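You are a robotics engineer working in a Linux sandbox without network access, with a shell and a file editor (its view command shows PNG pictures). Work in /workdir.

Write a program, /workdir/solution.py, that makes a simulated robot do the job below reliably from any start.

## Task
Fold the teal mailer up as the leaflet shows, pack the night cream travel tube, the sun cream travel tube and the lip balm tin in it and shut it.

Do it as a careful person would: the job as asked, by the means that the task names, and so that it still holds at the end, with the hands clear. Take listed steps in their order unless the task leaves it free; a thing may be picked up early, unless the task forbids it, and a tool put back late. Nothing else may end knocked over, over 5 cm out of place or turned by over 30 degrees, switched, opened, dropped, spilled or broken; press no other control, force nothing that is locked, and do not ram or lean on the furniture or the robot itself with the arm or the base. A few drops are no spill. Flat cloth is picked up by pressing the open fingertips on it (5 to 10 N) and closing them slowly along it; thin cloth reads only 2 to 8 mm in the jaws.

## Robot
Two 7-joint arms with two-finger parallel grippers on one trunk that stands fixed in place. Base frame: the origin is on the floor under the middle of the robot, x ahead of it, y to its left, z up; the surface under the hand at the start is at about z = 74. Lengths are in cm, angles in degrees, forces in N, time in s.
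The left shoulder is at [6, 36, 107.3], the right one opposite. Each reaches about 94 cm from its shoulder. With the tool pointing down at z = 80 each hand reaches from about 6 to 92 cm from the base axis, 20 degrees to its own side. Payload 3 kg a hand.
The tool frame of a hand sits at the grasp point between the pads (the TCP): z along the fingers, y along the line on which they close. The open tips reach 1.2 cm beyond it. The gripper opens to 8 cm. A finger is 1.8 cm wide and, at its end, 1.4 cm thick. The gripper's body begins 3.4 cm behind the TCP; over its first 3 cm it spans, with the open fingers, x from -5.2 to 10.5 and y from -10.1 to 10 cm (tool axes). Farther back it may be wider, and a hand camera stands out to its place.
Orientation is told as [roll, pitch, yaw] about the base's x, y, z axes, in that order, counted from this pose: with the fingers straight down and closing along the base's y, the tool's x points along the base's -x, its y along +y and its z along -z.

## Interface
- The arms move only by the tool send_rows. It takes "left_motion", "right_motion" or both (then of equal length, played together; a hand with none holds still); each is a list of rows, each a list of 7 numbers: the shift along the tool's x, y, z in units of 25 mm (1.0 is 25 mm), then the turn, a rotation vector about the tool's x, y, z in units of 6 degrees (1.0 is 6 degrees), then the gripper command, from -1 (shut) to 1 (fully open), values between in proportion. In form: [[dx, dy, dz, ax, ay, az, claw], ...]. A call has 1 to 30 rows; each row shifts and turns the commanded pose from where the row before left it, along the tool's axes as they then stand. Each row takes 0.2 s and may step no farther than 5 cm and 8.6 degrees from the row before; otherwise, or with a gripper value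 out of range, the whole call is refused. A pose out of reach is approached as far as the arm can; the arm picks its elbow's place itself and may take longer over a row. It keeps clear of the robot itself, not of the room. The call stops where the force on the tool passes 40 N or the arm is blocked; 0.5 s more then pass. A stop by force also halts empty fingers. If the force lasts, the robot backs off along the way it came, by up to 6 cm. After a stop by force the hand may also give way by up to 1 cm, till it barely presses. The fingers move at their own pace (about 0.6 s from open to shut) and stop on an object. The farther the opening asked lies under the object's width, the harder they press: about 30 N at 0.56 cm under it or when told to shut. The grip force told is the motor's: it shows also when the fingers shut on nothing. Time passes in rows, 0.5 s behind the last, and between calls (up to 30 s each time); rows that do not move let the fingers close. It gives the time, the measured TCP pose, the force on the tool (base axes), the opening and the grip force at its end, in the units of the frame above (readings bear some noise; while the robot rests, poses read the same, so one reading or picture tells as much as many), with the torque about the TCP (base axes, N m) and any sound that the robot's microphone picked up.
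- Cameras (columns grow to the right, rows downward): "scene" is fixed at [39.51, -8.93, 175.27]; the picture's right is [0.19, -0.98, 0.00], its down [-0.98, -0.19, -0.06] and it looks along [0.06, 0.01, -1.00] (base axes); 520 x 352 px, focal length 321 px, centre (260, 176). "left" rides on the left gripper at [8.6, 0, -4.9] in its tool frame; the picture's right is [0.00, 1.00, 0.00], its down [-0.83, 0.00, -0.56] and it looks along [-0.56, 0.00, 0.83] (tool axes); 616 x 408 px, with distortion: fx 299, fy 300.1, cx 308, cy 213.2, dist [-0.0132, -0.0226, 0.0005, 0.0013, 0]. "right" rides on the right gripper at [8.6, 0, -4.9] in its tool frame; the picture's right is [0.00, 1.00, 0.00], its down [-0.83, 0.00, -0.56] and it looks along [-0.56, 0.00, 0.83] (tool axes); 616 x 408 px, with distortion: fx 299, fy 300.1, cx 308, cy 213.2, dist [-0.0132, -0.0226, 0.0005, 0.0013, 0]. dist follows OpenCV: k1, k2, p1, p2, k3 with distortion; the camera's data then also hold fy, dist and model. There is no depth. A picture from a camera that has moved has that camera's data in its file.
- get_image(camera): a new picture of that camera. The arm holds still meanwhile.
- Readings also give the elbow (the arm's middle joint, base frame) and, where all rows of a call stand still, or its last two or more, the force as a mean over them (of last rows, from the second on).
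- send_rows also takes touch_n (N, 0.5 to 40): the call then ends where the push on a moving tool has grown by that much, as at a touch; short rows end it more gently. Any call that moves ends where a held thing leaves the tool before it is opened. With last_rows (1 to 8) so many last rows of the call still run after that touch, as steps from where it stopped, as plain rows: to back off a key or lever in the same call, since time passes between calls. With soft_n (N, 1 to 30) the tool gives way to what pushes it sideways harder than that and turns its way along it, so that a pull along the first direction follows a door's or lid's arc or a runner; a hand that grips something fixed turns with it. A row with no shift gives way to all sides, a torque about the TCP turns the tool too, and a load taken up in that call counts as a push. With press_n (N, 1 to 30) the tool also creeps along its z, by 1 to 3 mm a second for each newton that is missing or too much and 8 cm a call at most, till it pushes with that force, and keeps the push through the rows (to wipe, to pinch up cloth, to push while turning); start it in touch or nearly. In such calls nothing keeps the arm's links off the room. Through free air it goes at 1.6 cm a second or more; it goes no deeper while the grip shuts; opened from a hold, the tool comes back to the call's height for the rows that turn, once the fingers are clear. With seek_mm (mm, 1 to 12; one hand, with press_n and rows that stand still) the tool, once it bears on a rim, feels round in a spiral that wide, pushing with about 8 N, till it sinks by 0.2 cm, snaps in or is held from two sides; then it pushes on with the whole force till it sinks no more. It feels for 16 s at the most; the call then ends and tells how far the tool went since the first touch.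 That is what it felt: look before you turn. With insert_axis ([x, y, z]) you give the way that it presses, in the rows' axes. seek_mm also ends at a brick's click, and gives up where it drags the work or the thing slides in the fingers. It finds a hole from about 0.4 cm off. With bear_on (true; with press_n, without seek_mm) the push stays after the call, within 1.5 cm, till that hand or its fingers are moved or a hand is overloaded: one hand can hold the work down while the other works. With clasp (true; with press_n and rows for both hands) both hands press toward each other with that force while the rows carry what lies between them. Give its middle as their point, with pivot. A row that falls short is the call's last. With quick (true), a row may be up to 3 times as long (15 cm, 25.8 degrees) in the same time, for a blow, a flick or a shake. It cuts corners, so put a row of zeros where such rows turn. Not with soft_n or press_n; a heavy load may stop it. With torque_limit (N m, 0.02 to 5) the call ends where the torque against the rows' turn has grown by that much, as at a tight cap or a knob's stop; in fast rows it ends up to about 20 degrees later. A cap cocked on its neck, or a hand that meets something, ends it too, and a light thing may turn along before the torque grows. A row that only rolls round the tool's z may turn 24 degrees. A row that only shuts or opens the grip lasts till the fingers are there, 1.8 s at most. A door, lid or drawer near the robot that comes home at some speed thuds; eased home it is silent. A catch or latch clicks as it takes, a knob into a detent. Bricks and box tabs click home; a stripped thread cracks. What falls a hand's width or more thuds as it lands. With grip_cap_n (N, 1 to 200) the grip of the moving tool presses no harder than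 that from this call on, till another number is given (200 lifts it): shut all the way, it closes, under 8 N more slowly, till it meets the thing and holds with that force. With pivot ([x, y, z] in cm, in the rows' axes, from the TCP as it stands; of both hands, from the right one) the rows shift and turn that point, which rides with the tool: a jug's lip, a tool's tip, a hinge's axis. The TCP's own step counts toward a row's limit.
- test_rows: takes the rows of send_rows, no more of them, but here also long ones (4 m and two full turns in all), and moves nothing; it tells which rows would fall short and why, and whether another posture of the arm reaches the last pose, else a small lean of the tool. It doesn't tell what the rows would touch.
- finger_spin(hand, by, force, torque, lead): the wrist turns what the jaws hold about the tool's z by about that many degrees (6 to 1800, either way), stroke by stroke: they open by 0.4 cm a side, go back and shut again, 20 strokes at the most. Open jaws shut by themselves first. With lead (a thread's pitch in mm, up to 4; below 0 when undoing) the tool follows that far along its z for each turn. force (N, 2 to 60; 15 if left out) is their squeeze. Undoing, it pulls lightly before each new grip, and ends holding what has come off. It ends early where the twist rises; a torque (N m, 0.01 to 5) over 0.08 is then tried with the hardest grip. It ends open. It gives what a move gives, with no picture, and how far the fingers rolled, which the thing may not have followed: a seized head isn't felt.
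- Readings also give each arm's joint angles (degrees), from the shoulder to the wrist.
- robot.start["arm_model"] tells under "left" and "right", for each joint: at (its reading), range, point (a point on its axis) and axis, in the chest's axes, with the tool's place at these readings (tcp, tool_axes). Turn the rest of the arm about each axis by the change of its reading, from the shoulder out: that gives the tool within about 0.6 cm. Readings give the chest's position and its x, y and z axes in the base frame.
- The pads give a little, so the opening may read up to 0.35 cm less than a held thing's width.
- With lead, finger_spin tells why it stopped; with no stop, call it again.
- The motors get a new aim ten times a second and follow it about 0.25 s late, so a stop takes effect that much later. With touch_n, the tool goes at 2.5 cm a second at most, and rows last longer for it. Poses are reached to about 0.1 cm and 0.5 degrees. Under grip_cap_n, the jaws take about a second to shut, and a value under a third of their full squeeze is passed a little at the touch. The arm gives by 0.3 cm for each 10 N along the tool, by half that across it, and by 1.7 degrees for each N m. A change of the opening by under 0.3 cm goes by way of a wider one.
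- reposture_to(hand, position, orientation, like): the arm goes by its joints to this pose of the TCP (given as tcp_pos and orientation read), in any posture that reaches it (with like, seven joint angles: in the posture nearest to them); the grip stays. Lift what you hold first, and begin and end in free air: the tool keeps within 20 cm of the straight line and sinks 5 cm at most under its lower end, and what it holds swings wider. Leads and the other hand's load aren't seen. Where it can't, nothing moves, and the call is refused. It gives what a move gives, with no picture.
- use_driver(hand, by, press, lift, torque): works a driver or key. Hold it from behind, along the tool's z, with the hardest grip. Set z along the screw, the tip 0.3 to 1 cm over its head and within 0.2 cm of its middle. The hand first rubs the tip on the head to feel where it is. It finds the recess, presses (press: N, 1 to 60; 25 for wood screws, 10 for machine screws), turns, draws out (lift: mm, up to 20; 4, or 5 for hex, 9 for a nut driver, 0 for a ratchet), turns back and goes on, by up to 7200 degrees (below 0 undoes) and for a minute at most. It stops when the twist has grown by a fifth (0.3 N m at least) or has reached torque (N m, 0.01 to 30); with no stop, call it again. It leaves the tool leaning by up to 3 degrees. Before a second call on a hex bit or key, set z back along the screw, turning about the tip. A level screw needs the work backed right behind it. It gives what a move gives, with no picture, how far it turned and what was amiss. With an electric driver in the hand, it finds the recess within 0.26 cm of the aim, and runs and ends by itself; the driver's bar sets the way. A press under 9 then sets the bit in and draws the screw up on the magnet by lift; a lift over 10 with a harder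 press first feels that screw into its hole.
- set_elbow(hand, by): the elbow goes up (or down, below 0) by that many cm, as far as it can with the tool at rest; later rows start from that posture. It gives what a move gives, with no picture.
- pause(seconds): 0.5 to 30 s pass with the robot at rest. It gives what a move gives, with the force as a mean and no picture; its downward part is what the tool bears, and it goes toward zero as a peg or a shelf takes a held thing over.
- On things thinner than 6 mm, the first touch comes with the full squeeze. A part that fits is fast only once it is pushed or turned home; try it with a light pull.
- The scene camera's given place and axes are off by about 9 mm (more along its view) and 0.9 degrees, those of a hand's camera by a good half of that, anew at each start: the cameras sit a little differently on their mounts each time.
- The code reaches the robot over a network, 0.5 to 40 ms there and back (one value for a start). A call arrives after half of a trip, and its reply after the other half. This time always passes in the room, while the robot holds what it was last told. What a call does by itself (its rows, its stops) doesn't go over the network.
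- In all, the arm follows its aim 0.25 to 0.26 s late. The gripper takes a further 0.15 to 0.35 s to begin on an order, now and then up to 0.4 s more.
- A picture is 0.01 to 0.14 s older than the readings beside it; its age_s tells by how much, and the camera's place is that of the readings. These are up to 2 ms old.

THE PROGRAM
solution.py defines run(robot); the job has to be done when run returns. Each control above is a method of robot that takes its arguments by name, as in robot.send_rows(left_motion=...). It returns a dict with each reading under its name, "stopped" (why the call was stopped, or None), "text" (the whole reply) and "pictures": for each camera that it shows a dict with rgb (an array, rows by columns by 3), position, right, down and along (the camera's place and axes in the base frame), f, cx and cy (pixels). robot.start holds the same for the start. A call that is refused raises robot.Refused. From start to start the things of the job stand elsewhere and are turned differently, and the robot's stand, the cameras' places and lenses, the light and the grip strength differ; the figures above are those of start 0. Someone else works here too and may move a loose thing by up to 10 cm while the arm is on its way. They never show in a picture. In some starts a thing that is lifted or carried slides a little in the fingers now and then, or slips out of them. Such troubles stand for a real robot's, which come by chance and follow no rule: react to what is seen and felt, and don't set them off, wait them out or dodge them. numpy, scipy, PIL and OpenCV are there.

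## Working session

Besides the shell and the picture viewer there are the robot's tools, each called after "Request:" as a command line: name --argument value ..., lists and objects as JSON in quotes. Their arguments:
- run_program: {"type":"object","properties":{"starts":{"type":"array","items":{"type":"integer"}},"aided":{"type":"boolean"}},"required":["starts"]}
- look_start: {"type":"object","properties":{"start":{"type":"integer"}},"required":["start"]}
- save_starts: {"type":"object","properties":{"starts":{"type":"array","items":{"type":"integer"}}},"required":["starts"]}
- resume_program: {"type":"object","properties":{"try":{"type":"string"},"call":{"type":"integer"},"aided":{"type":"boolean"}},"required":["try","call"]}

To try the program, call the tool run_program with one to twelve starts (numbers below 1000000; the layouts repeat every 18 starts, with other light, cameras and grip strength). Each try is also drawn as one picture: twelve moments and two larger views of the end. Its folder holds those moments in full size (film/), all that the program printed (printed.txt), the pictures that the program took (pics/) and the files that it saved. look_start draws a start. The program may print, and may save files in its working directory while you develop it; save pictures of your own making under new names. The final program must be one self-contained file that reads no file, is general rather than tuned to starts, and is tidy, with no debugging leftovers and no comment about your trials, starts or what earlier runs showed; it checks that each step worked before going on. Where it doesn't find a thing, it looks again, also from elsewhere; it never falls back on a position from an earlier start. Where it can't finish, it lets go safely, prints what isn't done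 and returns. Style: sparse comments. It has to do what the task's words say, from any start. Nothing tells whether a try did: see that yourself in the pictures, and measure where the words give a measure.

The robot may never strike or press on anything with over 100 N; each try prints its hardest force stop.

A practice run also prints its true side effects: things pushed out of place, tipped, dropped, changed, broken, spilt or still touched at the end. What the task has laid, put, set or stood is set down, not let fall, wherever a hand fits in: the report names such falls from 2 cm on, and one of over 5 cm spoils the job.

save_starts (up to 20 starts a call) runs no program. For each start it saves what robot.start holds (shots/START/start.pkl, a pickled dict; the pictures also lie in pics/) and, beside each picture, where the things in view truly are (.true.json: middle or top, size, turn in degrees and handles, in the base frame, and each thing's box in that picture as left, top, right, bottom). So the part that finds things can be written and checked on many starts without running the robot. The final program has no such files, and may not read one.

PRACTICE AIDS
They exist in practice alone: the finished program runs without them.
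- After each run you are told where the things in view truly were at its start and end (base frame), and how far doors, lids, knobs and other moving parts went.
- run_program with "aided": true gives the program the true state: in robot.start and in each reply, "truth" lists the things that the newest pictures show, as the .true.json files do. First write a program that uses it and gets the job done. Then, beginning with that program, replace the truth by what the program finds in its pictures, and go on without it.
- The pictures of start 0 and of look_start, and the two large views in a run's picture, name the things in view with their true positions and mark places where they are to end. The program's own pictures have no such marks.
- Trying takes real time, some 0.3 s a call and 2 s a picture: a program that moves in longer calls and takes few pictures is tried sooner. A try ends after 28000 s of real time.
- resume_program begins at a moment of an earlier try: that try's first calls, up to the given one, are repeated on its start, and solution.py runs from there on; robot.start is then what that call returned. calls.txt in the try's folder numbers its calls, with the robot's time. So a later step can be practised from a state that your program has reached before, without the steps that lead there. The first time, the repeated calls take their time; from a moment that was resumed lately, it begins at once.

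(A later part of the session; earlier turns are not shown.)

Request:
run_program --starts '[74,75,76,77,78,79,80,81]' --aided true

```text
start 74: the program ran to its end; ended at 813 s after 423 calls; force stops 1, the hardest at 40 N; side effects: none; picture: runs/071_start74/film.png
truly, at the start (base frame, cm): teal mailer middle [56.7, -0.3, 74.1], turned -131.0 degrees; night cream travel tube middle [56.6, 28.2, 74.8], turned -70.0 degrees; teal mailer inside top [57.0, -0.6, 74.3], turned -131.0 degrees; sun cream travel tube middle [51.0, -27.1, 74.8], turned -108.0 degrees; lip balm tin middle [76.7, -36.7, 74.9], turned 120.0 degrees; teal mailer right lid wing middle [62.6, -19.1, 74.1], turned to 0.0 degrees (shut 90.0, open 0.0); teal mailer left front ear middle [58.1, 13.7, 74.1], turned to -0.0 degrees (shut 90.0, open 0.0); teal mailer left outer wall middle [64.7, 8.8, 74.1], turned to -0.0 degrees (shut 90.0, open 0.0); teal mailer left wall top middle [66.8, 11.1, 74.1], turned to 0.0 degrees (shut 90.0, open 0.0); teal mailer left inner wall middle [68.8, 13.4, 74.1], turned to 0.0 degrees (shut 90.0, open 0.0); teal mailer right back ear middle [55.4, -14.4, 74.1], turned to 0.0 degrees (shut 90.0, open 0.0); teal mailer front wall middle [50.5, 5.2, 74.1], turned to 0.0 degrees (shut 90.0, open 0.0); teal mailer left back ear middle [70.5, 2.8, 74.1], turned to 0.0 degrees (shut 90.0, open 0.0); teal mailer lid middle [69.3, -11.3, 74.1], turned to -0.0 degrees (shut 90.0, open 0.0); teal mailer right inner wall middle [44.7, -14.0, 74.1], turned to 0.0 degrees (shut 90.0, open 0.0); teal mailer tuck flap middle [75.2, -16.5, 74.1], turned to -0.0 degrees (shut 90.0, open 0.0)
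truly, at the end (base frame, cm): teal mailer right wall top middle [55.2, -9.1, 79.7], turned to 89.8 degrees (shut 90.0, open 0.0); teal mailer left wall top middle [54.4, 8.9, 79.7], turned to 89.7 degrees (shut 90.0, open 0.0); teal mailer right outer wall middle [55.2, -9.4, 76.9], turned to 89.5 degrees (shut 90.0, open 0.0); teal mailer left outer wall middle [54.4, 9.3, 76.9], turned to 89.5 degrees (shut 90.0, open 0.0); teal mailer right lid wing middle [55.2, -8.1, 77.4], turned to 95.1 degrees (shut 90.0, open 0.0); teal mailer right inner wall middle [55.2, -8.7, 77.0], turned to 89.4 degrees (shut 90.0, open 0.0); teal mailer left lid wing middle [54.5, 7.9, 77.4], turned to 95.1 degrees (shut 90.0, open 0.0); teal mailer left inner wall middle [54.4, 8.5, 77.0], turned to 89.5 degrees (shut 90.0, open 0.0); teal mailer lid middle [54.9, -0.1, 79.4], turned to 91.0 degrees (shut 90.0, open 0.0); teal mailer front wall middle [49.1, -0.3, 76.9], turned to 89.0 degrees (shut 90.0, open 0.0); teal mailer back wall middle [60.4, 0.2, 76.9], turned to 91.4 degrees (shut 90.0, open 0.0)
truly, parts that move: teal mailer right lid wing turns from 90 (shut) to 0 (open) degrees: 0 at the start, 0 to 172 on the way, 95.1 at the end; teal mailer left front ear turns from 90 (shut) to 0 (open) degrees: -0 at the start, -2.5 to 166 on the way, 89.5 at the end; teal mailer left outer wall turns from 90 (shut) to 0 (open) degrees: -0 at the start, -0.6 to 90.5 on the way, 89.5 at the end; teal mailer left wall top turns from 90 (shut) to 0 (open) degrees: 0 at the start, 0 to 99.1 on the way, 89.7 at the end; teal mailer left inner wall turns from 90 (shut) to 0 (open) degrees: 0 at the start, 0 to 107.8 on the way, 89.5 at the end; teal mailer right back ear turns from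 90 (shut) to 0 (open) degrees: 0 at the start, 0 to 91.5 on the way, 89.5 at the end; teal mailer front wall turns from 90 (shut) to 0 (open) degrees: 0 at the start, 0 to 136 on the way, 89 at the end; teal mailer left back ear turns from 90 (shut) to 0 (open) degrees: 0 at the start, 0 to 90.1 on the way, 89.5 at the end
Trouble with clearing the sun cream tube away: stopped in row 8 (right hand): the force on the tool passed its limit at 40 N (the readings are from after the stop); the commanded pose is now the measured one
Trouble with packing the night cream tube: test drop
Trouble with packing the night cream tube: the night cream tube lies too near the mailer
The mailer is folded, packed and shut.

start 75: the program ran to its end; ended at 839 s after 425 calls; force stops 0; side effects: none; picture: runs/071_start75/film.png
truly, at the start (base frame, cm): teal mailer middle [56.0, -6.2, 74.1], turned -8.0 degrees; night cream travel tube middle [53.3, 35.4, 74.8], turned -70.0 degrees; teal mailer inside top [56.0, -5.8, 74.3], turned -8.0 degrees; sun cream travel tube middle [50.7, -24.9, 74.8], turned -126.0 degrees; lip balm tin middle [45.1, -36.6, 74.9], turned 125.0 degrees; teal mailer lid middle [58.4, 10.3, 74.1], turned to -0.0 degrees (shut 90.0, open 0.0); teal mailer tuck flap middle [59.6, 18.1, 74.1], turned to -0.0 degrees (shut 90.0, open 0.0); teal mailer left lid wing middle [48.3, 11.9, 74.1], turned to 0.0 degrees (shut 90.0, open 0.0); teal mailer back wall middle [57.2, 2.2, 74.1], turned to -0.0 degrees (shut 90.0, open 0.0); teal mailer right lid wing middle [68.5, 8.9, 74.1], turned to 0.0 degrees (shut 90.0, open 0.0); teal mailer left back ear middle [45.8, 3.7, 74.1], turned to 0.0 degrees (shut 90.0, open 0.0); teal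 mailer right back ear middle [68.5, 0.3, 74.1], turned to 0.0 degrees (shut 90.0, open 0.0); teal mailer left outer wall middle [44.0, -4.4, 74.1], turned to -0.0 degrees (shut 90.0, open 0.0); teal mailer right outer wall middle [67.9, -7.9, 74.1], turned to -0.0 degrees (shut 90.0, open 0.0); teal mailer left wall top middle [41.0, -3.9, 74.1], turned to 0.0 degrees (shut 90.0, open 0.0); teal mailer front wall middle [54.8, -14.4, 74.1], turned to 0.0 degrees (shut 90.0, open 0.0)
truly, at the end (base frame, cm): teal mailer left wall top middle [54.5, 9.3, 79.7], turned to 89.0 degrees (shut 90.0, open 0.0); teal mailer right wall top middle [54.9, -8.7, 79.7], turned to 88.0 degrees (shut 90.0, open 0.0); teal mailer left outer wall middle [54.5, 9.6, 76.9], turned to 89.5 degrees (shut 90.0, open 0.0); teal mailer left lid wing middle [54.5, 8.3, 77.4], turned to 94.9 degrees (shut 90.0, open 0.0); teal mailer left inner wall middle [54.5, 8.9, 77.0], turned to 90.3 degrees (shut 90.0, open 0.0); teal mailer right outer wall middle [54.9, -9.1, 76.9], turned to 89.5 degrees (shut 90.0, open 0.0); teal mailer right lid wing middle [54.9, -7.7, 77.4], turned to 94.8 degrees (shut 90.0, open 0.0); teal mailer right inner wall middle [54.9, -8.4, 77.0], turned to 91.2 degrees (shut 90.0, open 0.0); teal mailer lid middle [54.7, 0.3, 79.4], turned to 91.0 degrees (shut 90.0, open 0.0); teal mailer front wall middle [49.0, 0.2, 76.9], turned to 89.0 degrees (shut 90.0, open 0.0); teal mailer back wall middle [60.3, 0.4, 76.9], turned to 91.4 degrees (shut 90.0, open 0.0)
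truly, parts that move: teal mailer lid turns from 90 (shut) to 0 (open) degrees: -0 at the start, -1.9 to 91 on the way, 91 at the end; teal mailer tuck flap turns from 90 (shut) to 0 (open) degrees: -0 at the start, -0 to 117.6 on the way, 88.5 at the end; teal mailer left lid wing turns from 90 (shut) to 0 (open) degrees: 0 at the start, 0 to 172 on the way, 94.9 at the end; teal mailer back wall turns from 90 (shut) to 0 (open) degrees: -0 at the start, -0.3 to 114.6 on the way, 91.4 at the end; teal mailer right lid wing turns from 90 (shut) to 0 (open) degrees: 0 at the start, 0 to 172 on the way, 94.8 at the end; teal mailer left back ear turns from 90 (shut) to 0 (open) degrees: 0 at the start, 0 to 90.1 on the way, 89.5 at the end; teal mailer right back ear turns from 90 (shut) to 0 (open) degrees: 0 at the start, 0 to 91.4 on the way, 89.5 at the end; teal mailer left outer wall turns from 90 (shut) to 0 (open) degrees: -0 at the start, -0.1 to 90.5 on the way, 89.5 at the end
Trouble with packing the night cream tube: test drop
Trouble with packing the night cream tube: the night cream tube lies too near the mailer
The mailer is folded, packed and shut.

start 76: the program ran to its end; ended at 848 s after 442 calls; force stops 0; side effects: none; picture: runs/071_start76/film.png
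truly, at the start (base frame, cm): teal mailer middle [62.6, 11.5, 74.1], turned -155.0 degrees; night cream travel tube middle [62.4, 37.6, 74.8], turned -51.0 degrees; teal mailer inside top [62.8, 11.1, 74.3], turned -155.0 degrees; sun cream travel tube middle [48.6, -18.4, 74.8], turned -77.0 degrees; lip balm tin middle [60.3, -28.6, 74.9], turned -171.0 degrees; teal mailer right front ear middle [48.7, 14.1, 74.1], turned to -0.0 degrees (shut 90.0, open 0.0); teal mailer front wall middle [59.1, 19.1, 74.1], turned to 0.0 degrees (shut 90.0, open 0.0); teal mailer right outer wall middle [51.7, 6.4, 74.1], turned to -0.0 degrees (shut 90.0, open 0.0); teal mailer right wall top middle [48.9, 5.1, 74.1], turned to 0.0 degrees (shut 90.0, open 0.0); teal mailer right inner wall middle [46.1, 3.8, 74.1], turned to 0.0 degrees (shut 90.0, open 0.0); teal mailer left front ear middle [69.5, 23.8, 74.1], turned to -0.0 degrees (shut 90.0, open 0.0); teal mailer right back ear middle [55.7, -0.9, 74.1], turned to 0.0 degrees (shut 90.0, open 0.0); teal mailer right lid wing middle [60.5, -8.0, 74.1], turned to 0.0 degrees (shut 90.0, open 0.0); teal mailer back wall middle [66.2, 3.9, 74.1], turned to -0.0 degrees (shut 90.0, open 0.0); teal mailer left outer wall middle [73.6, 16.6, 74.1], turned to -0.0 degrees (shut 90.0, open 0.0); teal mailer left wall top middle [76.4, 17.9, 74.1], turned to 0.0 degrees (shut 90.0, open 0.0)
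truly, at the end (base frame, cm): teal mailer left wall top middle [54.2, 9.0, 79.7], turned to 87.4 degrees (shut 90.0, open 0.0); teal mailer right wall top middle [54.4, -9.1, 79.7], turned to 88.3 degrees (shut 90.0, open 0.0); teal mailer left outer wall middle [54.2, 9.3, 76.9], turned to 89.5 degrees (shut 90.0, open 0.0); teal mailer right outer wall middle [54.4, -9.4, 76.9], turned to 89.5 degrees (shut 90.0, open 0.0); teal mailer left lid wing middle [54.2, 7.9, 77.4], turned to 95.5 degrees (shut 90.0, open 0.0); teal mailer left inner wall middle [54.2, 8.6, 77.0], turned to 91.8 degrees (shut 90.0, open 0.0); teal mailer right lid wing middle [54.4, -8.1, 77.4], turned to 95.3 degrees (shut 90.0, open 0.0); teal mailer right inner wall middle [54.4, -8.7, 77.0], turned to 90.9 degrees (shut 90.0, open 0.0); teal mailer lid middle [54.3, -0.1, 79.4], turned to 91.0 degrees (shut 90.0, open 0.0); teal mailer front wall middle [48.6, -0.1, 76.9], turned to 89.0 degrees (shut 90.0, open 0.0); teal mailer back wall middle [59.9, 0.0, 76.9], turned to 91.4 degrees (shut 90.0, open 0.0)
truly, parts that move: teal mailer right front ear turns from 90 (shut) to 0 (open) degrees: -0 at the start, -0 to 165 on the way, 89.5 at the end; teal mailer front wall turns from 90 (shut) to 0 (open) degrees: 0 at the start, 0 to 132.9 on the way, 89 at the end; teal mailer right outer wall turns from 90 (shut) to 0 (open) degrees: -0 at the start, -0 to 90.5 on the way, 89.5 at the end; teal mailer right wall top turns from 90 (shut) to 0 (open) degrees: 0 at the start, 0 to 98.8 on the way, 88.3 at the end; teal mailer right inner wall turns from 90 (shut) to 0 (open) degrees: 0 at the start, 0 to 109.3 on the way, 90.9 at the end; teal mailer left front ear turns from 90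 (shut) to 0 (open) degrees: -0 at the start, -0 to 161.7 on the way, 89.5 at the end; teal mailer right back ear turns from 90 (shut) to 0 (open) degrees: 0 at the start, 0 to 91.4 on the way, 89.5 at the end; teal mailer right lid wing turns from 90 (shut) to 0 (open) degrees: 0 at the start, 0 to 172 on the way, 95.3 at the end
Trouble with packing the lip balm tin: test drop
Trouble with packing the lip balm tin: the lip balm tin lies too near the mailer
The mailer is folded, packed and shut.

start 77: the program ran to its end; ended at 916 s after 477 calls; force stops 0; side effects: none; picture: runs/071_start77/film.png
truly, at the start (base frame, cm): teal mailer middle [70.4, 3.2, 74.1], turned 89.0 degrees; night cream travel tube middle [55.3, 28.0, 74.8], turned -99.0 degrees; teal mailer inside top [70.0, 3.2, 74.3], turned 89.0 degrees; sun cream travel tube middle [64.5, -24.9, 74.8], turned -94.0 degrees; lip balm tin middle [58.6, -17.8, 74.9], turned 167.0 degrees; teal mailer right back ear middle [62.3, 14.8, 74.1], turned to 0.0 degrees (shut 90.0, open 0.0); teal mailer right lid wing middle [53.8, 13.6, 74.1], turned to 0.0 degrees (shut 90.0, open 0.0); teal mailer right inner wall middle [70.6, 21.4, 74.1], turned to 0.0 degrees (shut 90.0, open 0.0); teal mailer right wall top middle [70.6, 18.4, 74.1], turned to 0.0 degrees (shut 90.0, open 0.0); teal mailer right outer wall middle [70.5, 15.3, 74.1], turned to -0.0 degrees (shut 90.0, open 0.0); teal mailer left inner wall middle [70.2, -15.0, 74.1], turned to 0.0 degrees (shut 90.0, open 0.0); teal mailer lid middle [53.8, 3.4, 74.1], turned to -0.0 degrees (shut 90.0, open 0.0); teal mailer back wall middle [62.0, 3.3, 74.1], turned to -0.0 degrees (shut 90.0, open 0.0); teal mailer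 left wall top middle [70.3, -12.0, 74.1], turned to 0.0 degrees (shut 90.0, open 0.0); teal mailer left back ear middle [62.0, -8.2, 74.1], turned to 0.0 degrees (shut 90.0, open 0.0); teal mailer right front ear middle [78.8, 14.6, 74.1], turned to -0.0 degrees (shut 90.0, open 0.0)
truly, at the end (base frame, cm): teal mailer middle [53.8, 0.4, 74.1], turned -89.0 degrees; teal mailer left wall top middle [53.7, 9.4, 79.7], turned to 89.0 degrees (shut 90.0, open 0.0); teal mailer right wall top middle [53.8, -8.6, 79.7], turned to 88.6 degrees (shut 90.0, open 0.0); teal mailer left outer wall middle [53.7, 9.7, 76.9], turned to 89.5 degrees (shut 90.0, open 0.0); teal mailer left lid wing middle [53.7, 8.4, 77.4], turned to 95.6 degrees (shut 90.0, open 0.0); teal mailer left inner wall middle [53.7, 9.0, 77.0], turned to 90.3 degrees (shut 90.0, open 0.0); teal mailer right outer wall middle [53.8, -9.0, 76.9], turned to 89.5 degrees (shut 90.0, open 0.0); teal mailer right lid wing middle [53.8, -7.6, 77.4], turned to 95.1 degrees (shut 90.0, open 0.0); teal mailer right inner wall middle [53.8, -8.2, 77.0], turned to 90.6 degrees (shut 90.0, open 0.0); teal mailer lid middle [53.8, 0.4, 79.4], turned to 91.0 degrees (shut 90.0, open 0.0); teal mailer front wall middle [48.1, 0.3, 76.9], turned to 89.0 degrees (shut 90.0, open 0.0); teal mailer back wall middle [59.3, 0.4, 76.9], turned to 91.4 degrees (shut 90.0, open 0.0)
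truly, parts that move: teal mailer right back ear turns from 90 (shut) to 0 (open) degrees: 0 at the start, 0 to 91.2 on the way, 89.5 at the end; teal mailer right lid wing turns from 90 (shut) to 0 (open) degrees: 0 at the start, 0 to 172 on the way, 95.1 at the end; teal mailer right inner wall turns from 90 (shut) to 0 (open) degrees: 0 at the start, 0 to 110.4 on the way, 90.6 at the end; teal mailer right wall top turns from 90 (shut) to 0 (open) degrees: 0 at the start, -0.1 to 98.9 on the way, 88.6 at the end; teal mailer right outer wall turns from 90 (shut) to 0 (open) degrees: -0 at the start, -0 to 90.5 on the way, 89.5 at the end; teal mailer left inner wall turns from 90 (shut) to 0 (open) degrees: 0 at the start, -0.7 to 110 on the way, 90.3 at the end; teal mailer lid turns from 90 (shut) to 0 (open) degrees: -0 at the start, -1.7 to 91 on the way, 91 at the end; teal mailer back wall turns from 90 (shut) to 0 (open) degrees: -0 at the start, -0.2 to 123.4 on the way, 91.4 at the end
Trouble with packing the sun cream tube: test drop
Trouble with packing the sun cream tube: the sun cream tube lies too near the mailer
The mailer is folded, packed and shut.

start 78: the program ran to its end; ended at 883 s after 461 calls; force stops 0; side effects: none; picture: runs/071_start78/film.png
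truly, at the start (base frame, cm): teal mailer middle [52.6, 17.1, 74.1], turned 157.0 degrees; night cream travel tube middle [47.0, 39.4, 74.8], turned -109.0 degrees; teal mailer inside top [52.4, 16.7, 74.3], turned 157.0 degrees; sun cream travel tube middle [51.7, -14.6, 74.8], turned -123.0 degrees; lip balm tin middle [40.2, -14.0, 74.9], turned -132.0 degrees; teal mailer left lid wing middle [55.5, -2.3, 74.1], turned to 0.0 degrees (shut 90.0, open 0.0); teal mailer front wall middle [55.8, 24.8, 74.1], turned to 0.0 degrees (shut 90.0, open 0.0); teal mailer right front ear middle [45.2, 29.1, 74.1], turned to -0.0 degrees (shut 90.0, open 0.0); teal mailer left back ear middle [60.0, 5.0, 74.1], turned to 0.0 degrees (shut 90.0, open 0.0); teal mailer tuck flap middle [43.1, -5.5, 74.1], turned to -0.0 degrees (shut 90.0, open 0.0); teal mailer right outer wall middle [41.4, 21.8, 74.1], turned to -0.0 degrees (shut 90.0, open 0.0); teal mailer left front ear middle [66.4, 20.3, 74.1], turned to -0.0 degrees (shut 90.0, open 0.0); teal mailer right wall top middle [38.6, 22.9, 74.1], turned to -0.0 degrees (shut 90.0, open 0.0); teal mailer lid middle [46.2, 1.7, 74.1], turned to -0.0 degrees (shut 90.0, open 0.0); teal mailer right inner wall middle [35.8, 24.1, 74.1], turned to -0.0 degrees (shut 90.0, open 0.0); teal mailer left inner wall middle [69.4, 10.0, 74.1], turned to 0.0 degrees (shut 90.0, open 0.0)
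truly, at the end (base frame, cm): teal mailer left wall top middle [54.2, 9.4, 79.7], turned to 87.7 degrees (shut 90.0, open 0.0); teal mailer right wall top middle [54.8, -8.6, 79.7], turned to 89.0 degrees (shut 90.0, open 0.0); teal mailer left outer wall middle [54.2, 9.8, 76.9], turned to 89.5 degrees (shut 90.0, open 0.0); teal mailer right outer wall middle [54.8, -8.9, 76.9], turned to 89.5 degrees (shut 90.0, open 0.0); teal mailer left lid wing middle [54.2, 8.4, 77.4], turned to 96.0 degrees (shut 90.0, open 0.0); teal mailer left inner wall middle [54.2, 9.1, 77.0], turned to 91.5 degrees (shut 90.0, open 0.0); teal mailer right lid wing middle [54.8, -7.6, 77.4], turned to 95.0 degrees (shut 90.0, open 0.0); teal mailer right inner wall middle [54.8, -8.2, 77.0], turned to 90.3 degrees (shut 90.0, open 0.0); teal mailer lid middle [54.5, 0.4, 79.4], turned to 91.0 degrees (shut 90.0, open 0.0); teal mailer front wall middle [48.8, 0.2, 76.9], turned to 89.0 degrees (shut 90.0, open 0.0); teal mailer back wall middle [60.1, 0.6, 76.9], turned to 91.4 degrees (shut 90.0, open 0.0)
truly, parts that move: teal mailer left lid wing turns from 90 (shut) to 0 (open) degrees: 0 at the start, -4.4 to 172 on the way, 96 at the end; teal mailer front wall turns from 90 (shut) to 0 (open) degrees: 0 at the start, 0 to 135.2 on the way, 89 at the end; teal mailer right front ear turns from 90 (shut) to 0 (open) degrees: -0 at the start, -1.3 to 166.9 on the way, 89.5 at the end; teal mailer left back ear turns from 90 (shut) to 0 (open) degrees: 0 at the start, 0 to 90 on the way, 89.5 at the end; teal mailer tuck flap turns from 90 (shut) to 0 (open) degrees: -0 at the start, -0 to 116.5 on the way, 88.5 at the end; teal mailer right outer wall turns from 90 (shut)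 to 0 (open) degrees: -0 at the start, -0.2 to 90.6 on the way, 89.5 at the end; teal mailer left front ear turns from 90 (shut) to 0 (open) degrees: -0 at the start, -1.3 to 164.9 on the way, 89.5 at the end; teal mailer right wall top turns from 90 (shut) to 0 (open) degrees: -0 at the start, -0.1 to 98.8 on the way, 89 at the end
Trouble with packing the lip balm tin: test drop
Trouble with packing the lip balm tin: the lip balm tin lies too near the mailer
The mailer is folded, packed and shut.

start 79: the program ran to its end; ended at 892 s after 468 calls; force stops 2, the hardest at 40 N; side effects: none; picture: runs/071_start79/film.png
truly, at the start (base frame, cm): teal mailer middle [57.3, 7.3, 74.1], turned 102.0 degrees; night cream travel tube middle [56.6, 35.1, 74.8], turned -114.0 degrees; teal mailer inside top [56.9, 7.2, 74.3], turned 102.0 degrees; sun cream travel tube middle [56.6, -19.4, 74.8], turned -101.0 degrees; lip balm tin middle [44.3, -14.9, 74.9], turned 7.0 degrees; teal mailer left inner wall middle [61.0, -10.5, 74.1], turned to 0.0 degrees (shut 90.0, open 0.0); teal mailer left back ear middle [51.5, -5.6, 74.1], turned to 0.0 degrees (shut 90.0, open 0.0); teal mailer left wall top middle [60.4, -7.6, 74.1], turned to 0.0 degrees (shut 90.0, open 0.0); teal mailer left lid wing middle [42.9, -6.1, 74.1], turned to 0.0 degrees (shut 90.0, open 0.0); teal mailer left outer wall middle [59.7, -4.5, 74.1], turned to -0.0 degrees (shut 90.0, open 0.0); teal mailer right inner wall middle [53.5, 25.1, 74.1], turned to 0.0 degrees (shut 90.0, open 0.0); teal mailer right wall top middle [54.2, 22.2, 74.1], turned to 0.0 degrees (shut 90.0, open 0.0); teal mailer right back ear middle [46.8, 16.8, 74.1], turned to 0.0 degrees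 (shut 90.0, open 0.0); teal mailer right outer wall middle [54.8, 19.1, 74.1], turned to -0.0 degrees (shut 90.0, open 0.0); teal mailer right lid wing middle [38.8, 13.9, 74.1], turned to 0.0 degrees (shut 90.0, open 0.0); teal mailer right front ear middle [63.0, 20.2, 74.1], turned to -0.0 degrees (shut 90.0, open 0.0)
truly, at the end (base frame, cm): teal mailer right wall top middle [54.4, -9.8, 79.7], turned to 87.6 degrees (shut 90.0, open 0.0); teal mailer left wall top middle [54.1, 8.2, 79.7], turned to 88.0 degrees (shut 90.0, open 0.0); teal mailer right outer wall middle [54.4, -10.1, 76.9], turned to 89.5 degrees (shut 90.0, open 0.0); teal mailer right lid wing middle [54.3, -8.8, 77.4], turned to 95.3 degrees (shut 90.0, open 0.0); teal mailer right inner wall middle [54.4, -9.4, 77.0], turned to 91.7 degrees (shut 90.0, open 0.0); teal mailer left outer wall middle [54.1, 8.6, 76.9], turned to 89.5 degrees (shut 90.0, open 0.0); teal mailer left lid wing middle [54.1, 7.2, 77.4], turned to 95.3 degrees (shut 90.0, open 0.0); teal mailer left inner wall middle [54.1, 7.9, 77.0], turned to 91.2 degrees (shut 90.0, open 0.0); teal mailer lid middle [54.3, -0.8, 79.4], turned to 91.0 degrees (shut 90.0, open 0.0); teal mailer front wall middle [48.5, -0.8, 76.9], turned to 89.0 degrees (shut 90.0, open 0.0); teal mailer back wall middle [59.8, -0.7, 76.9], turned to 91.4 degrees (shut 90.0, open 0.0)
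truly, parts that move: teal mailer left inner wall turns from 90 (shut) to 0 (open) degrees: 0 at the start, 0 to 110.3 on the way, 91.2 at the end; teal mailer left back ear turns from 90 (shut) to 0 (open) degrees: 0 at the start, 0 to 90.5 on the way, 89.5 at the end; teal mailer left wall top turns from 90 (shut) to 0 (open) degrees: 0 at the start, -0.1 to 94.3 on the way, 88 at the end; teal mailer left lid wing turns from 90 (shut) to 0 (open) degrees: 0 at the start, -5.7 to 172 on the way, 95.3 at the end; teal mailer left outer wall turns from 90 (shut) to 0 (open) degrees: -0 at the start, -0.1 to 90.5 on the way, 89.5 at the end; teal mailer right inner wall turns from 90 (shut) to 0 (open) degrees: 0 at the start, 0 to 111.4 on the way, 91.7 at the end; teal mailer right wall top turns from 90 (shut) to 0 (open) degrees: 0 at the start, 0 to 99.1 on the way, 87.6 at the end; teal mailer right back ear turns from 90 (shut) to 0 (open) degrees: 0 at the start, 0 to 91.3 on the way, 89.5 at the end
Trouble with packing the lip balm tin: test drop
Trouble with packing the lip balm tin: the lip balm tin lies too near the mailer
The mailer is folded, packed and shut.

start 80: the program ran to its end; ended at 883 s after 469 calls; force stops 0; side effects: none; picture: runs/071_start80/film.png
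truly, at the start (base frame, cm): teal mailer middle [62.6, 17.6, 74.1], turned 166.0 degrees; night cream travel tube middle [54.4, 35.0, 74.8], turned -84.0 degrees; teal mailer inside top [62.5, 17.2, 74.3], turned 166.0 degrees; sun cream travel tube middle [53.5, -25.0, 74.8], turned -98.0 degrees; lip balm tin middle [71.3, -32.4, 74.9], turned -176.0 degrees; teal mailer tuck flap middle [56.7, -6.2, 74.1], turned to -0.0 degrees (shut 90.0, open 0.0); teal mailer front wall middle [64.6, 25.7, 74.1], turned to 0.0 degrees (shut 90.0, open 0.0); teal mailer lid middle [58.6, 1.5, 74.1], turned to -0.0 degrees (shut 90.0, open 0.0); teal mailer right front ear middle [53.5, 28.4, 74.1], turned to -0.0 degrees (shut 90.0, open 0.0); teal mailer right lid wing middle [48.6, 3.8, 74.1], turned to 0.0 degrees (shut 90.0, open 0.0); teal mailer right outer wall middle [50.9, 20.5, 74.1], turned to -0.0 degrees (shut 90.0, open 0.0); teal mailer left lid wing middle [68.4, -1.1, 74.1], turned to 0.0 degrees (shut 90.0, open 0.0); teal mailer left front ear middle [75.7, 22.9, 74.1], turned to -0.0 degrees (shut 90.0, open 0.0); teal mailer right wall top middle [47.9, 21.3, 74.1], turned to 0.0 degrees (shut 90.0, open 0.0); teal mailer right inner wall middle [44.9, 22.0, 74.1], turned to 0.0 degrees (shut 90.0, open 0.0); teal mailer left outer wall middle [74.3, 14.7, 74.1], turned to -0.0 degrees (shut 90.0, open 0.0)
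truly, at the end (base frame, cm): teal mailer right wall top middle [54.8, -9.5, 79.7], turned to 89.3 degrees (shut 90.0, open 0.0); teal mailer left wall top middle [53.8, 8.5, 79.7], turned to 89.2 degrees (shut 90.0, open 0.0); teal mailer right outer wall middle [54.8, -9.9, 76.9], turned to 89.5 degrees (shut 90.0, open 0.0); teal mailer right lid wing middle [54.7, -8.5, 77.4], turned to 95.6 degrees (shut 90.0, open 0.0); teal mailer right inner wall middle [54.8, -9.1, 77.0], turned to 90.0 degrees (shut 90.0, open 0.0); teal mailer left outer wall middle [53.8, 8.8, 76.9], turned to 89.5 degrees (shut 90.0, open 0.0); teal mailer left lid wing middle [53.9, 7.5, 77.4], turned to 95.4 degrees (shut 90.0, open 0.0); teal mailer left inner wall middle [53.8, 8.1, 77.0], turned to 90.1 degrees (shut 90.0, open 0.0); teal mailer lid middle [54.3, -0.5, 79.4], turned to 91.0 degrees (shut 90.0, open 0.0); teal mailer front wall middle [48.6, -0.8, 76.9], turned to 89.0 degrees (shut 90.0, open 0.0); teal mailer back wall middle [59.9, -0.2, 76.9], turned to 91.4 degrees (shut 90.0, open 0.0)
truly, parts that move: teal mailer tuck flap turns from 90 (shut) to 0 (open) degrees: -0 at the start, -0.2 to 119.6 on the way, 88.5 at the end; teal mailer front wall turns from 90 (shut) to 0 (open) degrees: 0 at the start, -0.1 to 135.1 on the way, 89 at the end; teal mailer lid turns from 90 (shut) to 0 (open) degrees: -0 at the start, -2.3 to 91 on the way, 91 at the end; teal mailer right front ear turns from 90 (shut) to 0 (open) degrees: -0 at the start, -2.8 to 163.2 on the way, 89.5 at the end; teal mailer right lid wing turns from 90 (shut) to 0 (open) degrees: 0 at the start, -0.2 to 172 on the way, 95.6 at the end; teal mailer right outer wall turns from 90 (shut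) to 0 (open) degrees: -0 at the start, -0 to 90.5 on the way, 89.5 at the end; teal mailer left lid wing turns from 90 (shut) to 0 (open) degrees: 0 at the start, -1.5 to 172 on the way, 95.4 at the end; teal mailer left front ear turns from 90 (shut) to 0 (open) degrees: -0 at the start, -1.4 to 160.2 on the way, 89.5 at the end
Trouble with clearing the lip balm tin away: the lip balm tin is not in the fingers
Trouble with packing the lip balm tin: test drop
Trouble with packing the lip balm tin: the lip balm tin lies too near the mailer
The mailer is folded, packed and shut.

start 81: the program ran to its end; ended at 855 s after 447 calls; force stops 1, the hardest at 40 N; side effects: none; picture: runs/071_start81/film.png
truly, at the start (base frame, cm): teal mailer middle [53.3, 2.2, 74.1], turned -68.0 degrees; night cream travel tube middle [66.6, 26.1, 74.8], turned -108.0 degrees; teal mailer inside top [53.6, 2.4, 74.3], turned -68.0 degrees; sun cream travel tube middle [61.2, -31.1, 74.8], turned -68.0 degrees; lip balm tin middle [64.9, -21.7, 74.9], turned -180.0 degrees; teal mailer right front ear middle [49.9, -11.5, 74.1], turned to -0.0 degrees (shut 90.0, open 0.0); teal mailer right inner wall middle [60.1, -14.7, 74.1], turned to 0.0 degrees (shut 90.0, open 0.0); teal mailer right wall top middle [58.9, -11.8, 74.1], turned to 0.0 degrees (shut 90.0, open 0.0); teal mailer right outer wall middle [57.8, -9.0, 74.1], turned to -0.0 degrees (shut 90.0, open 0.0); teal mailer left inner wall middle [46.5, 19.1, 74.1], turned to 0.0 degrees (shut 90.0, open 0.0); teal mailer left wall top middle [47.6, 16.3, 74.1], turned to 0.0 degrees (shut 90.0, open 0.0); teal mailer left back ear middle [56.7, 16.0, 74.1], turned to 0.0 degrees (shut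 90.0, open 0.0); teal mailer left outer wall middle [48.8, 13.5, 74.1], turned to -0.0 degrees (shut 90.0, open 0.0); teal mailer front wall middle [45.5, -0.9, 74.1], turned to 0.0 degrees (shut 90.0, open 0.0); teal mailer left lid wing middle [65.0, 18.0, 74.1], turned to 0.0 degrees (shut 90.0, open 0.0); teal mailer right back ear middle [65.2, -5.3, 74.1], turned to 0.0 degrees (shut 90.0, open 0.0)
truly, at the end (base frame, cm): teal mailer left wall top middle [53.8, 8.9, 79.7], turned to 87.8 degrees (shut 90.0, open 0.0); teal mailer right wall top middle [54.4, -9.1, 79.7], turned to 89.2 degrees (shut 90.0, open 0.0); teal mailer left outer wall middle [53.8, 9.2, 76.9], turned to 89.5 degrees (shut 90.0, open 0.0); teal mailer right outer wall middle [54.4, -9.5, 76.9], turned to 89.5 degrees (shut 90.0, open 0.0); teal mailer left lid wing middle [53.9, 7.9, 77.4], turned to 95.7 degrees (shut 90.0, open 0.0); teal mailer left inner wall middle [53.9, 8.5, 77.0], turned to 91.5 degrees (shut 90.0, open 0.0); teal mailer right lid wing middle [54.3, -8.1, 77.4], turned to 95.1 degrees (shut 90.0, open 0.0); teal mailer right inner wall middle [54.3, -8.7, 77.0], turned to 90.1 degrees (shut 90.0, open 0.0); teal mailer lid middle [54.1, -0.1, 79.4], turned to 91.0 degrees (shut 90.0, open 0.0); teal mailer front wall middle [48.4, -0.3, 76.9], turned to 89.0 degrees (shut 90.0, open 0.0); teal mailer back wall middle [59.7, 0.1, 76.9], turned to 91.4 degrees (shut 90.0, open 0.0)
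truly, parts that move: teal mailer right front ear turns from 90 (shut) to 0 (open) degrees: -0 at the start, -0.1 to 163.4 on the way, 89.5 at the end; teal mailer right inner wall turns from 90 (shut) to 0 (open) degrees: 0 at the start, 0 to 109.7 on the way, 90.1 at the end; teal mailer right wall top turns from 90 (shut) to 0 (open) degrees: 0 at the start, 0 to 99 on the way, 89.2 at the end; teal mailer right outer wall turns from 90 (shut) to 0 (open) degrees: -0 at the start, -0 to 90.5 on the way, 89.5 at the end; teal mailer left inner wall turns from 90 (shut) to 0 (open) degrees: 0 at the start, 0 to 110.1 on the way, 91.5 at the end; teal mailer left wall top turns from 90 (shut) to 0 (open) degrees: 0 at the start, 0 to 98.9 on the way, 87.8 at the end; teal mailer left back ear turns from 90 (shut) to 0 (open) degrees: 0 at the start, 0 to 90.1 on the way, 89.5 at the end; teal mailer left outer wall turns from 90 (shut) to 0 (open) degrees: -0 at the start, -0.3 to 90.5 on the way, 89.5 at the end
Trouble with clearing the lip balm tin away: the lip balm tin is not in the fingers
Trouble with packing the night cream tube: test drop
Trouble with packing the night cream tube: the night cream tube lies too near the mailer
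The mailer is folded, packed and shut.
```

```bash
cd /workdir && dev/S 071 9
```

```text
## 071_start74 423 813.3 s get_image
 (36) stopped in row 8 (right hand): FORCE at 40 N
!! trouble stopped in row 8 (right hand): FORCE 
!! trouble test drop
!! trouble the night cream tube lies too near the mailer
DONE t=813
## 071_start75 425 838.5 s get_image
!! trouble test drop
!! trouble the night cream tube lies too near the mailer
DONE t=838
## 071_start76 442 848.4 s get_image
 (245) ARMS gap 0.4 l5 l5 | q [42,32,-10,126,13,23,21] [46,27,-10,131,87,27,-133]
!! trouble test drop
!! trouble the lip balm tin lies too near the mailer
DONE t=848
## 071_start77 477 916.0 s get_image
!! trouble test drop
!! trouble the sun cream tube lies too near the mailer
DONE t=916
## 071_start78 461 883.4 s get_image
!! trouble test drop
!! trouble the lip balm tin lies too near the mailer
DONE t=883
## 071_start79 468 892.2 s get_image
 (80) stopped in row 6 (right hand): FORCE at 40 N
 (227) stopped in row 6 (right hand): FORCE at 40 N
!! trouble test drop
!! trouble the lip balm tin lies too near the mailer
DONE t=892
## 071_start80 469 883.2 s get_image
!! trouble the lip balm tin is not in the fingers
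!! trouble test drop
!! trouble the lip balm tin lies too near the mailer
DONE t=883
## 071_start81 447 854.6 s get_image
 (17) stopped in row 13 (left hand): FORCE at 40 N
!! trouble the lip balm tin is not in the fingers
!! trouble test drop
!! trouble the night cream tube lies too near the mailer
DONE t=854
74: c:night c:sun c:sun front push back mv lears mv rears rside looserside lside p:tin p:sun p:night p:night p:night mv lwing mv rwing lid  C x=8.62 C x=8.69 fit0.70 L=1 fit0.88 L=92
75: c:night c:sun front push push back mv lears mv rears rside looserside lside p:tin p:sun p:night p:night p:night mv lwing mv rwing lid  C x=8.67 C x=8.65 fit0.68 L=1 fit0.88 L=96
76: c:night c:tin c:sun front push push push back mv lears mv rears rside looserside lside p:tin p:tin p:tin mv p:sun mv p:night lwing rwing lid  C x=8.69 C x=8.68 fit0.70 L=-0 fit0.85 L=92
77: c:night c:sun c:tin front push push push push push back mv lears mv rears rside looserside lside p:tin p:sun p:sun p:sun mv p:night mv lwing rwing lid  C x=8.68 C x=8.69 fit0.74 L=-1 fit0.88 L=92
78: c:night c:sun c:tin front push push push back mv mv lears mv rears rside looserside lside p:tin p:tin p:tin mv p:sun mv p:night lwing rwing lid  C x=8.70 C x=8.69 fit0.81 L=0 fit0.92 L=97
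79: c:night c:sun c:tin front push push push push back mv lears mv rears rside looserside lside p:tin p:tin p:tin mv p:sun mv p:night lwing rwing lid  C x=8.70 C x=8.70 fit0.79 L=-0 fit0.90 L=107
80: c:night c:tin c:tin c:sun front push push push back mv lears mv rears rside looserside lside p:tin p:tin p:tin mv p:sun mv p:night lwing rwing lid  C x=8.69 C x=8.69 fit0.83 L=-0 fit0.91 L=93
81: c:sun c:night c:tin c:tin front push back mv lears mv rears rside looserside lside p:tin p:sun p:night p:night p:night mv lwing mv rwing mv lid  C x=8.58 C x=8.60 fit0.74 L=1 fit0.91 L=91
```

```bash
cd /workdir; wc -l src/*.py; cat src/*.py | grep -v '#DBG$' > /tmp/final.py; python3 -m py_compile /tmp/final.py && wc -l /tmp/final.py; grep -nE '\b(log|st|sw|held|report)\(' /tmp/final.py; python3 -m pyflakes /tmp/final.py 2>&1 | head; cat dev/mock.py | head -60
```

```text
  239 src/10_core.py
   39 src/20_model.py
  191 src/30_vision.py
  105 src/35_things.py
   95 src/40_slide.py
  113 src/50_walls.py
   21 src/60_ears.py
  111 src/70_sides.py
   58 src/75_pack.py
   76 src/80_lid.py
  423 src/90_job.py
 1471 total
1415 /tmp/final.py
484:                tint = np.log(cv2.GaussianBlur(view.rgb, (0, 0), 1) + 8)
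python3.13: No module named pyflakes
import sys,pickle,re,copy,os
os.makedirs('/tmp/mock',exist_ok=True); os.chdir('/tmp/mock')
import glob
src=''.join(open(f).read() for f in sorted(glob.glob('/workdir/src/*.py')))
src='\n'.join(l for l in src.split('\n') if not l.rstrip().endswith('#DBG'))
exec(src)
class Mock:
    class Refused(Exception): pass
    def __init__(s):
        s.start=pickle.load(open('/workdir/shots/0/start.pkl','rb')); s.r=dict(s.start); s.t=0; s.hold=None
        s.P={h:(vec(*s.r[h+'_tcp_pos']),DOWN.copy()) for h in SIDE}
    def out(s):
        for h,(p,R) in s.P.items():
            s.r[h+'_tcp_pos']=p.tolist(); s.r[h+'_orientation']=Rotation.from_matrix(R@DOWN).as_euler('xyz',degrees=True).tolist()
        s.r['stopped']=None; s.r['text']=''; s.r['time_s']=s.t; return dict(s.r)
    def send_rows(s,left_motion=None,right_motion=None,**o):
        for h,m in (('left',left_motion),('right',right_motion)):
            for r in m or []:
                assert norm(r[:3])*2.5<=5.001 and norm(r[3:6])*6<=8.6,(r)
                p,R=s.P[h]; s.P[h]=p+R@np.array(r[:3])*2.5,R@from_rotvec(np.array(r[3:6])*6)
                s.r[h+'_gripper_width']=max((r[6]+1)*4,s.hold or .3)
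        s.t+=.5+.2*len(left_motion or right_motion); return s.out()
    def reposture_to(s,hand,position,orientation,like):
        s.P[hand]=vec(*position),Rotation.from_euler('xyz',orientation,degrees=True).as_matrix()@DOWN; return s.out()
    def get_image(s,camera):
        d=dict(s.start['pictures'][camera]); p,R=s.P[camera]; d['position']=p+R@CAMERA_AT
        for k,a in zip(('right','down','along'),(R@CAMERA_AXES).T): d[k]=a
        return dict(pictures={camera:d},text='',stopped=None)
if __name__=='__main__':
    M=Mock(); J=Job(M); J.box=J.home=Frame((54,0,74),-90,dict(front=89,back=89)); J.look=lambda:None
    J.items={n:Frame((55,y,74),180) for n,y in zip(SLOTS,(40,-40,50))}; J.find=lambda n,v=():J.items[n]
    def once(what,done,act,tries=4):
        if what=='moving the mailer': return
        done(); t=M.t; act(); print(what,round(M.t-t))
    J.until=once; J.bring=lambda *a:None
    for h in SIDE: J.fold_ears(h)
    J.fold_sides()
    for n in SLOTS: M.hold=ITEMS[n][2]; J.pack(n)
    M.hold=None
    for h in SIDE: J.fold_wing(h)
    J.shut()
```

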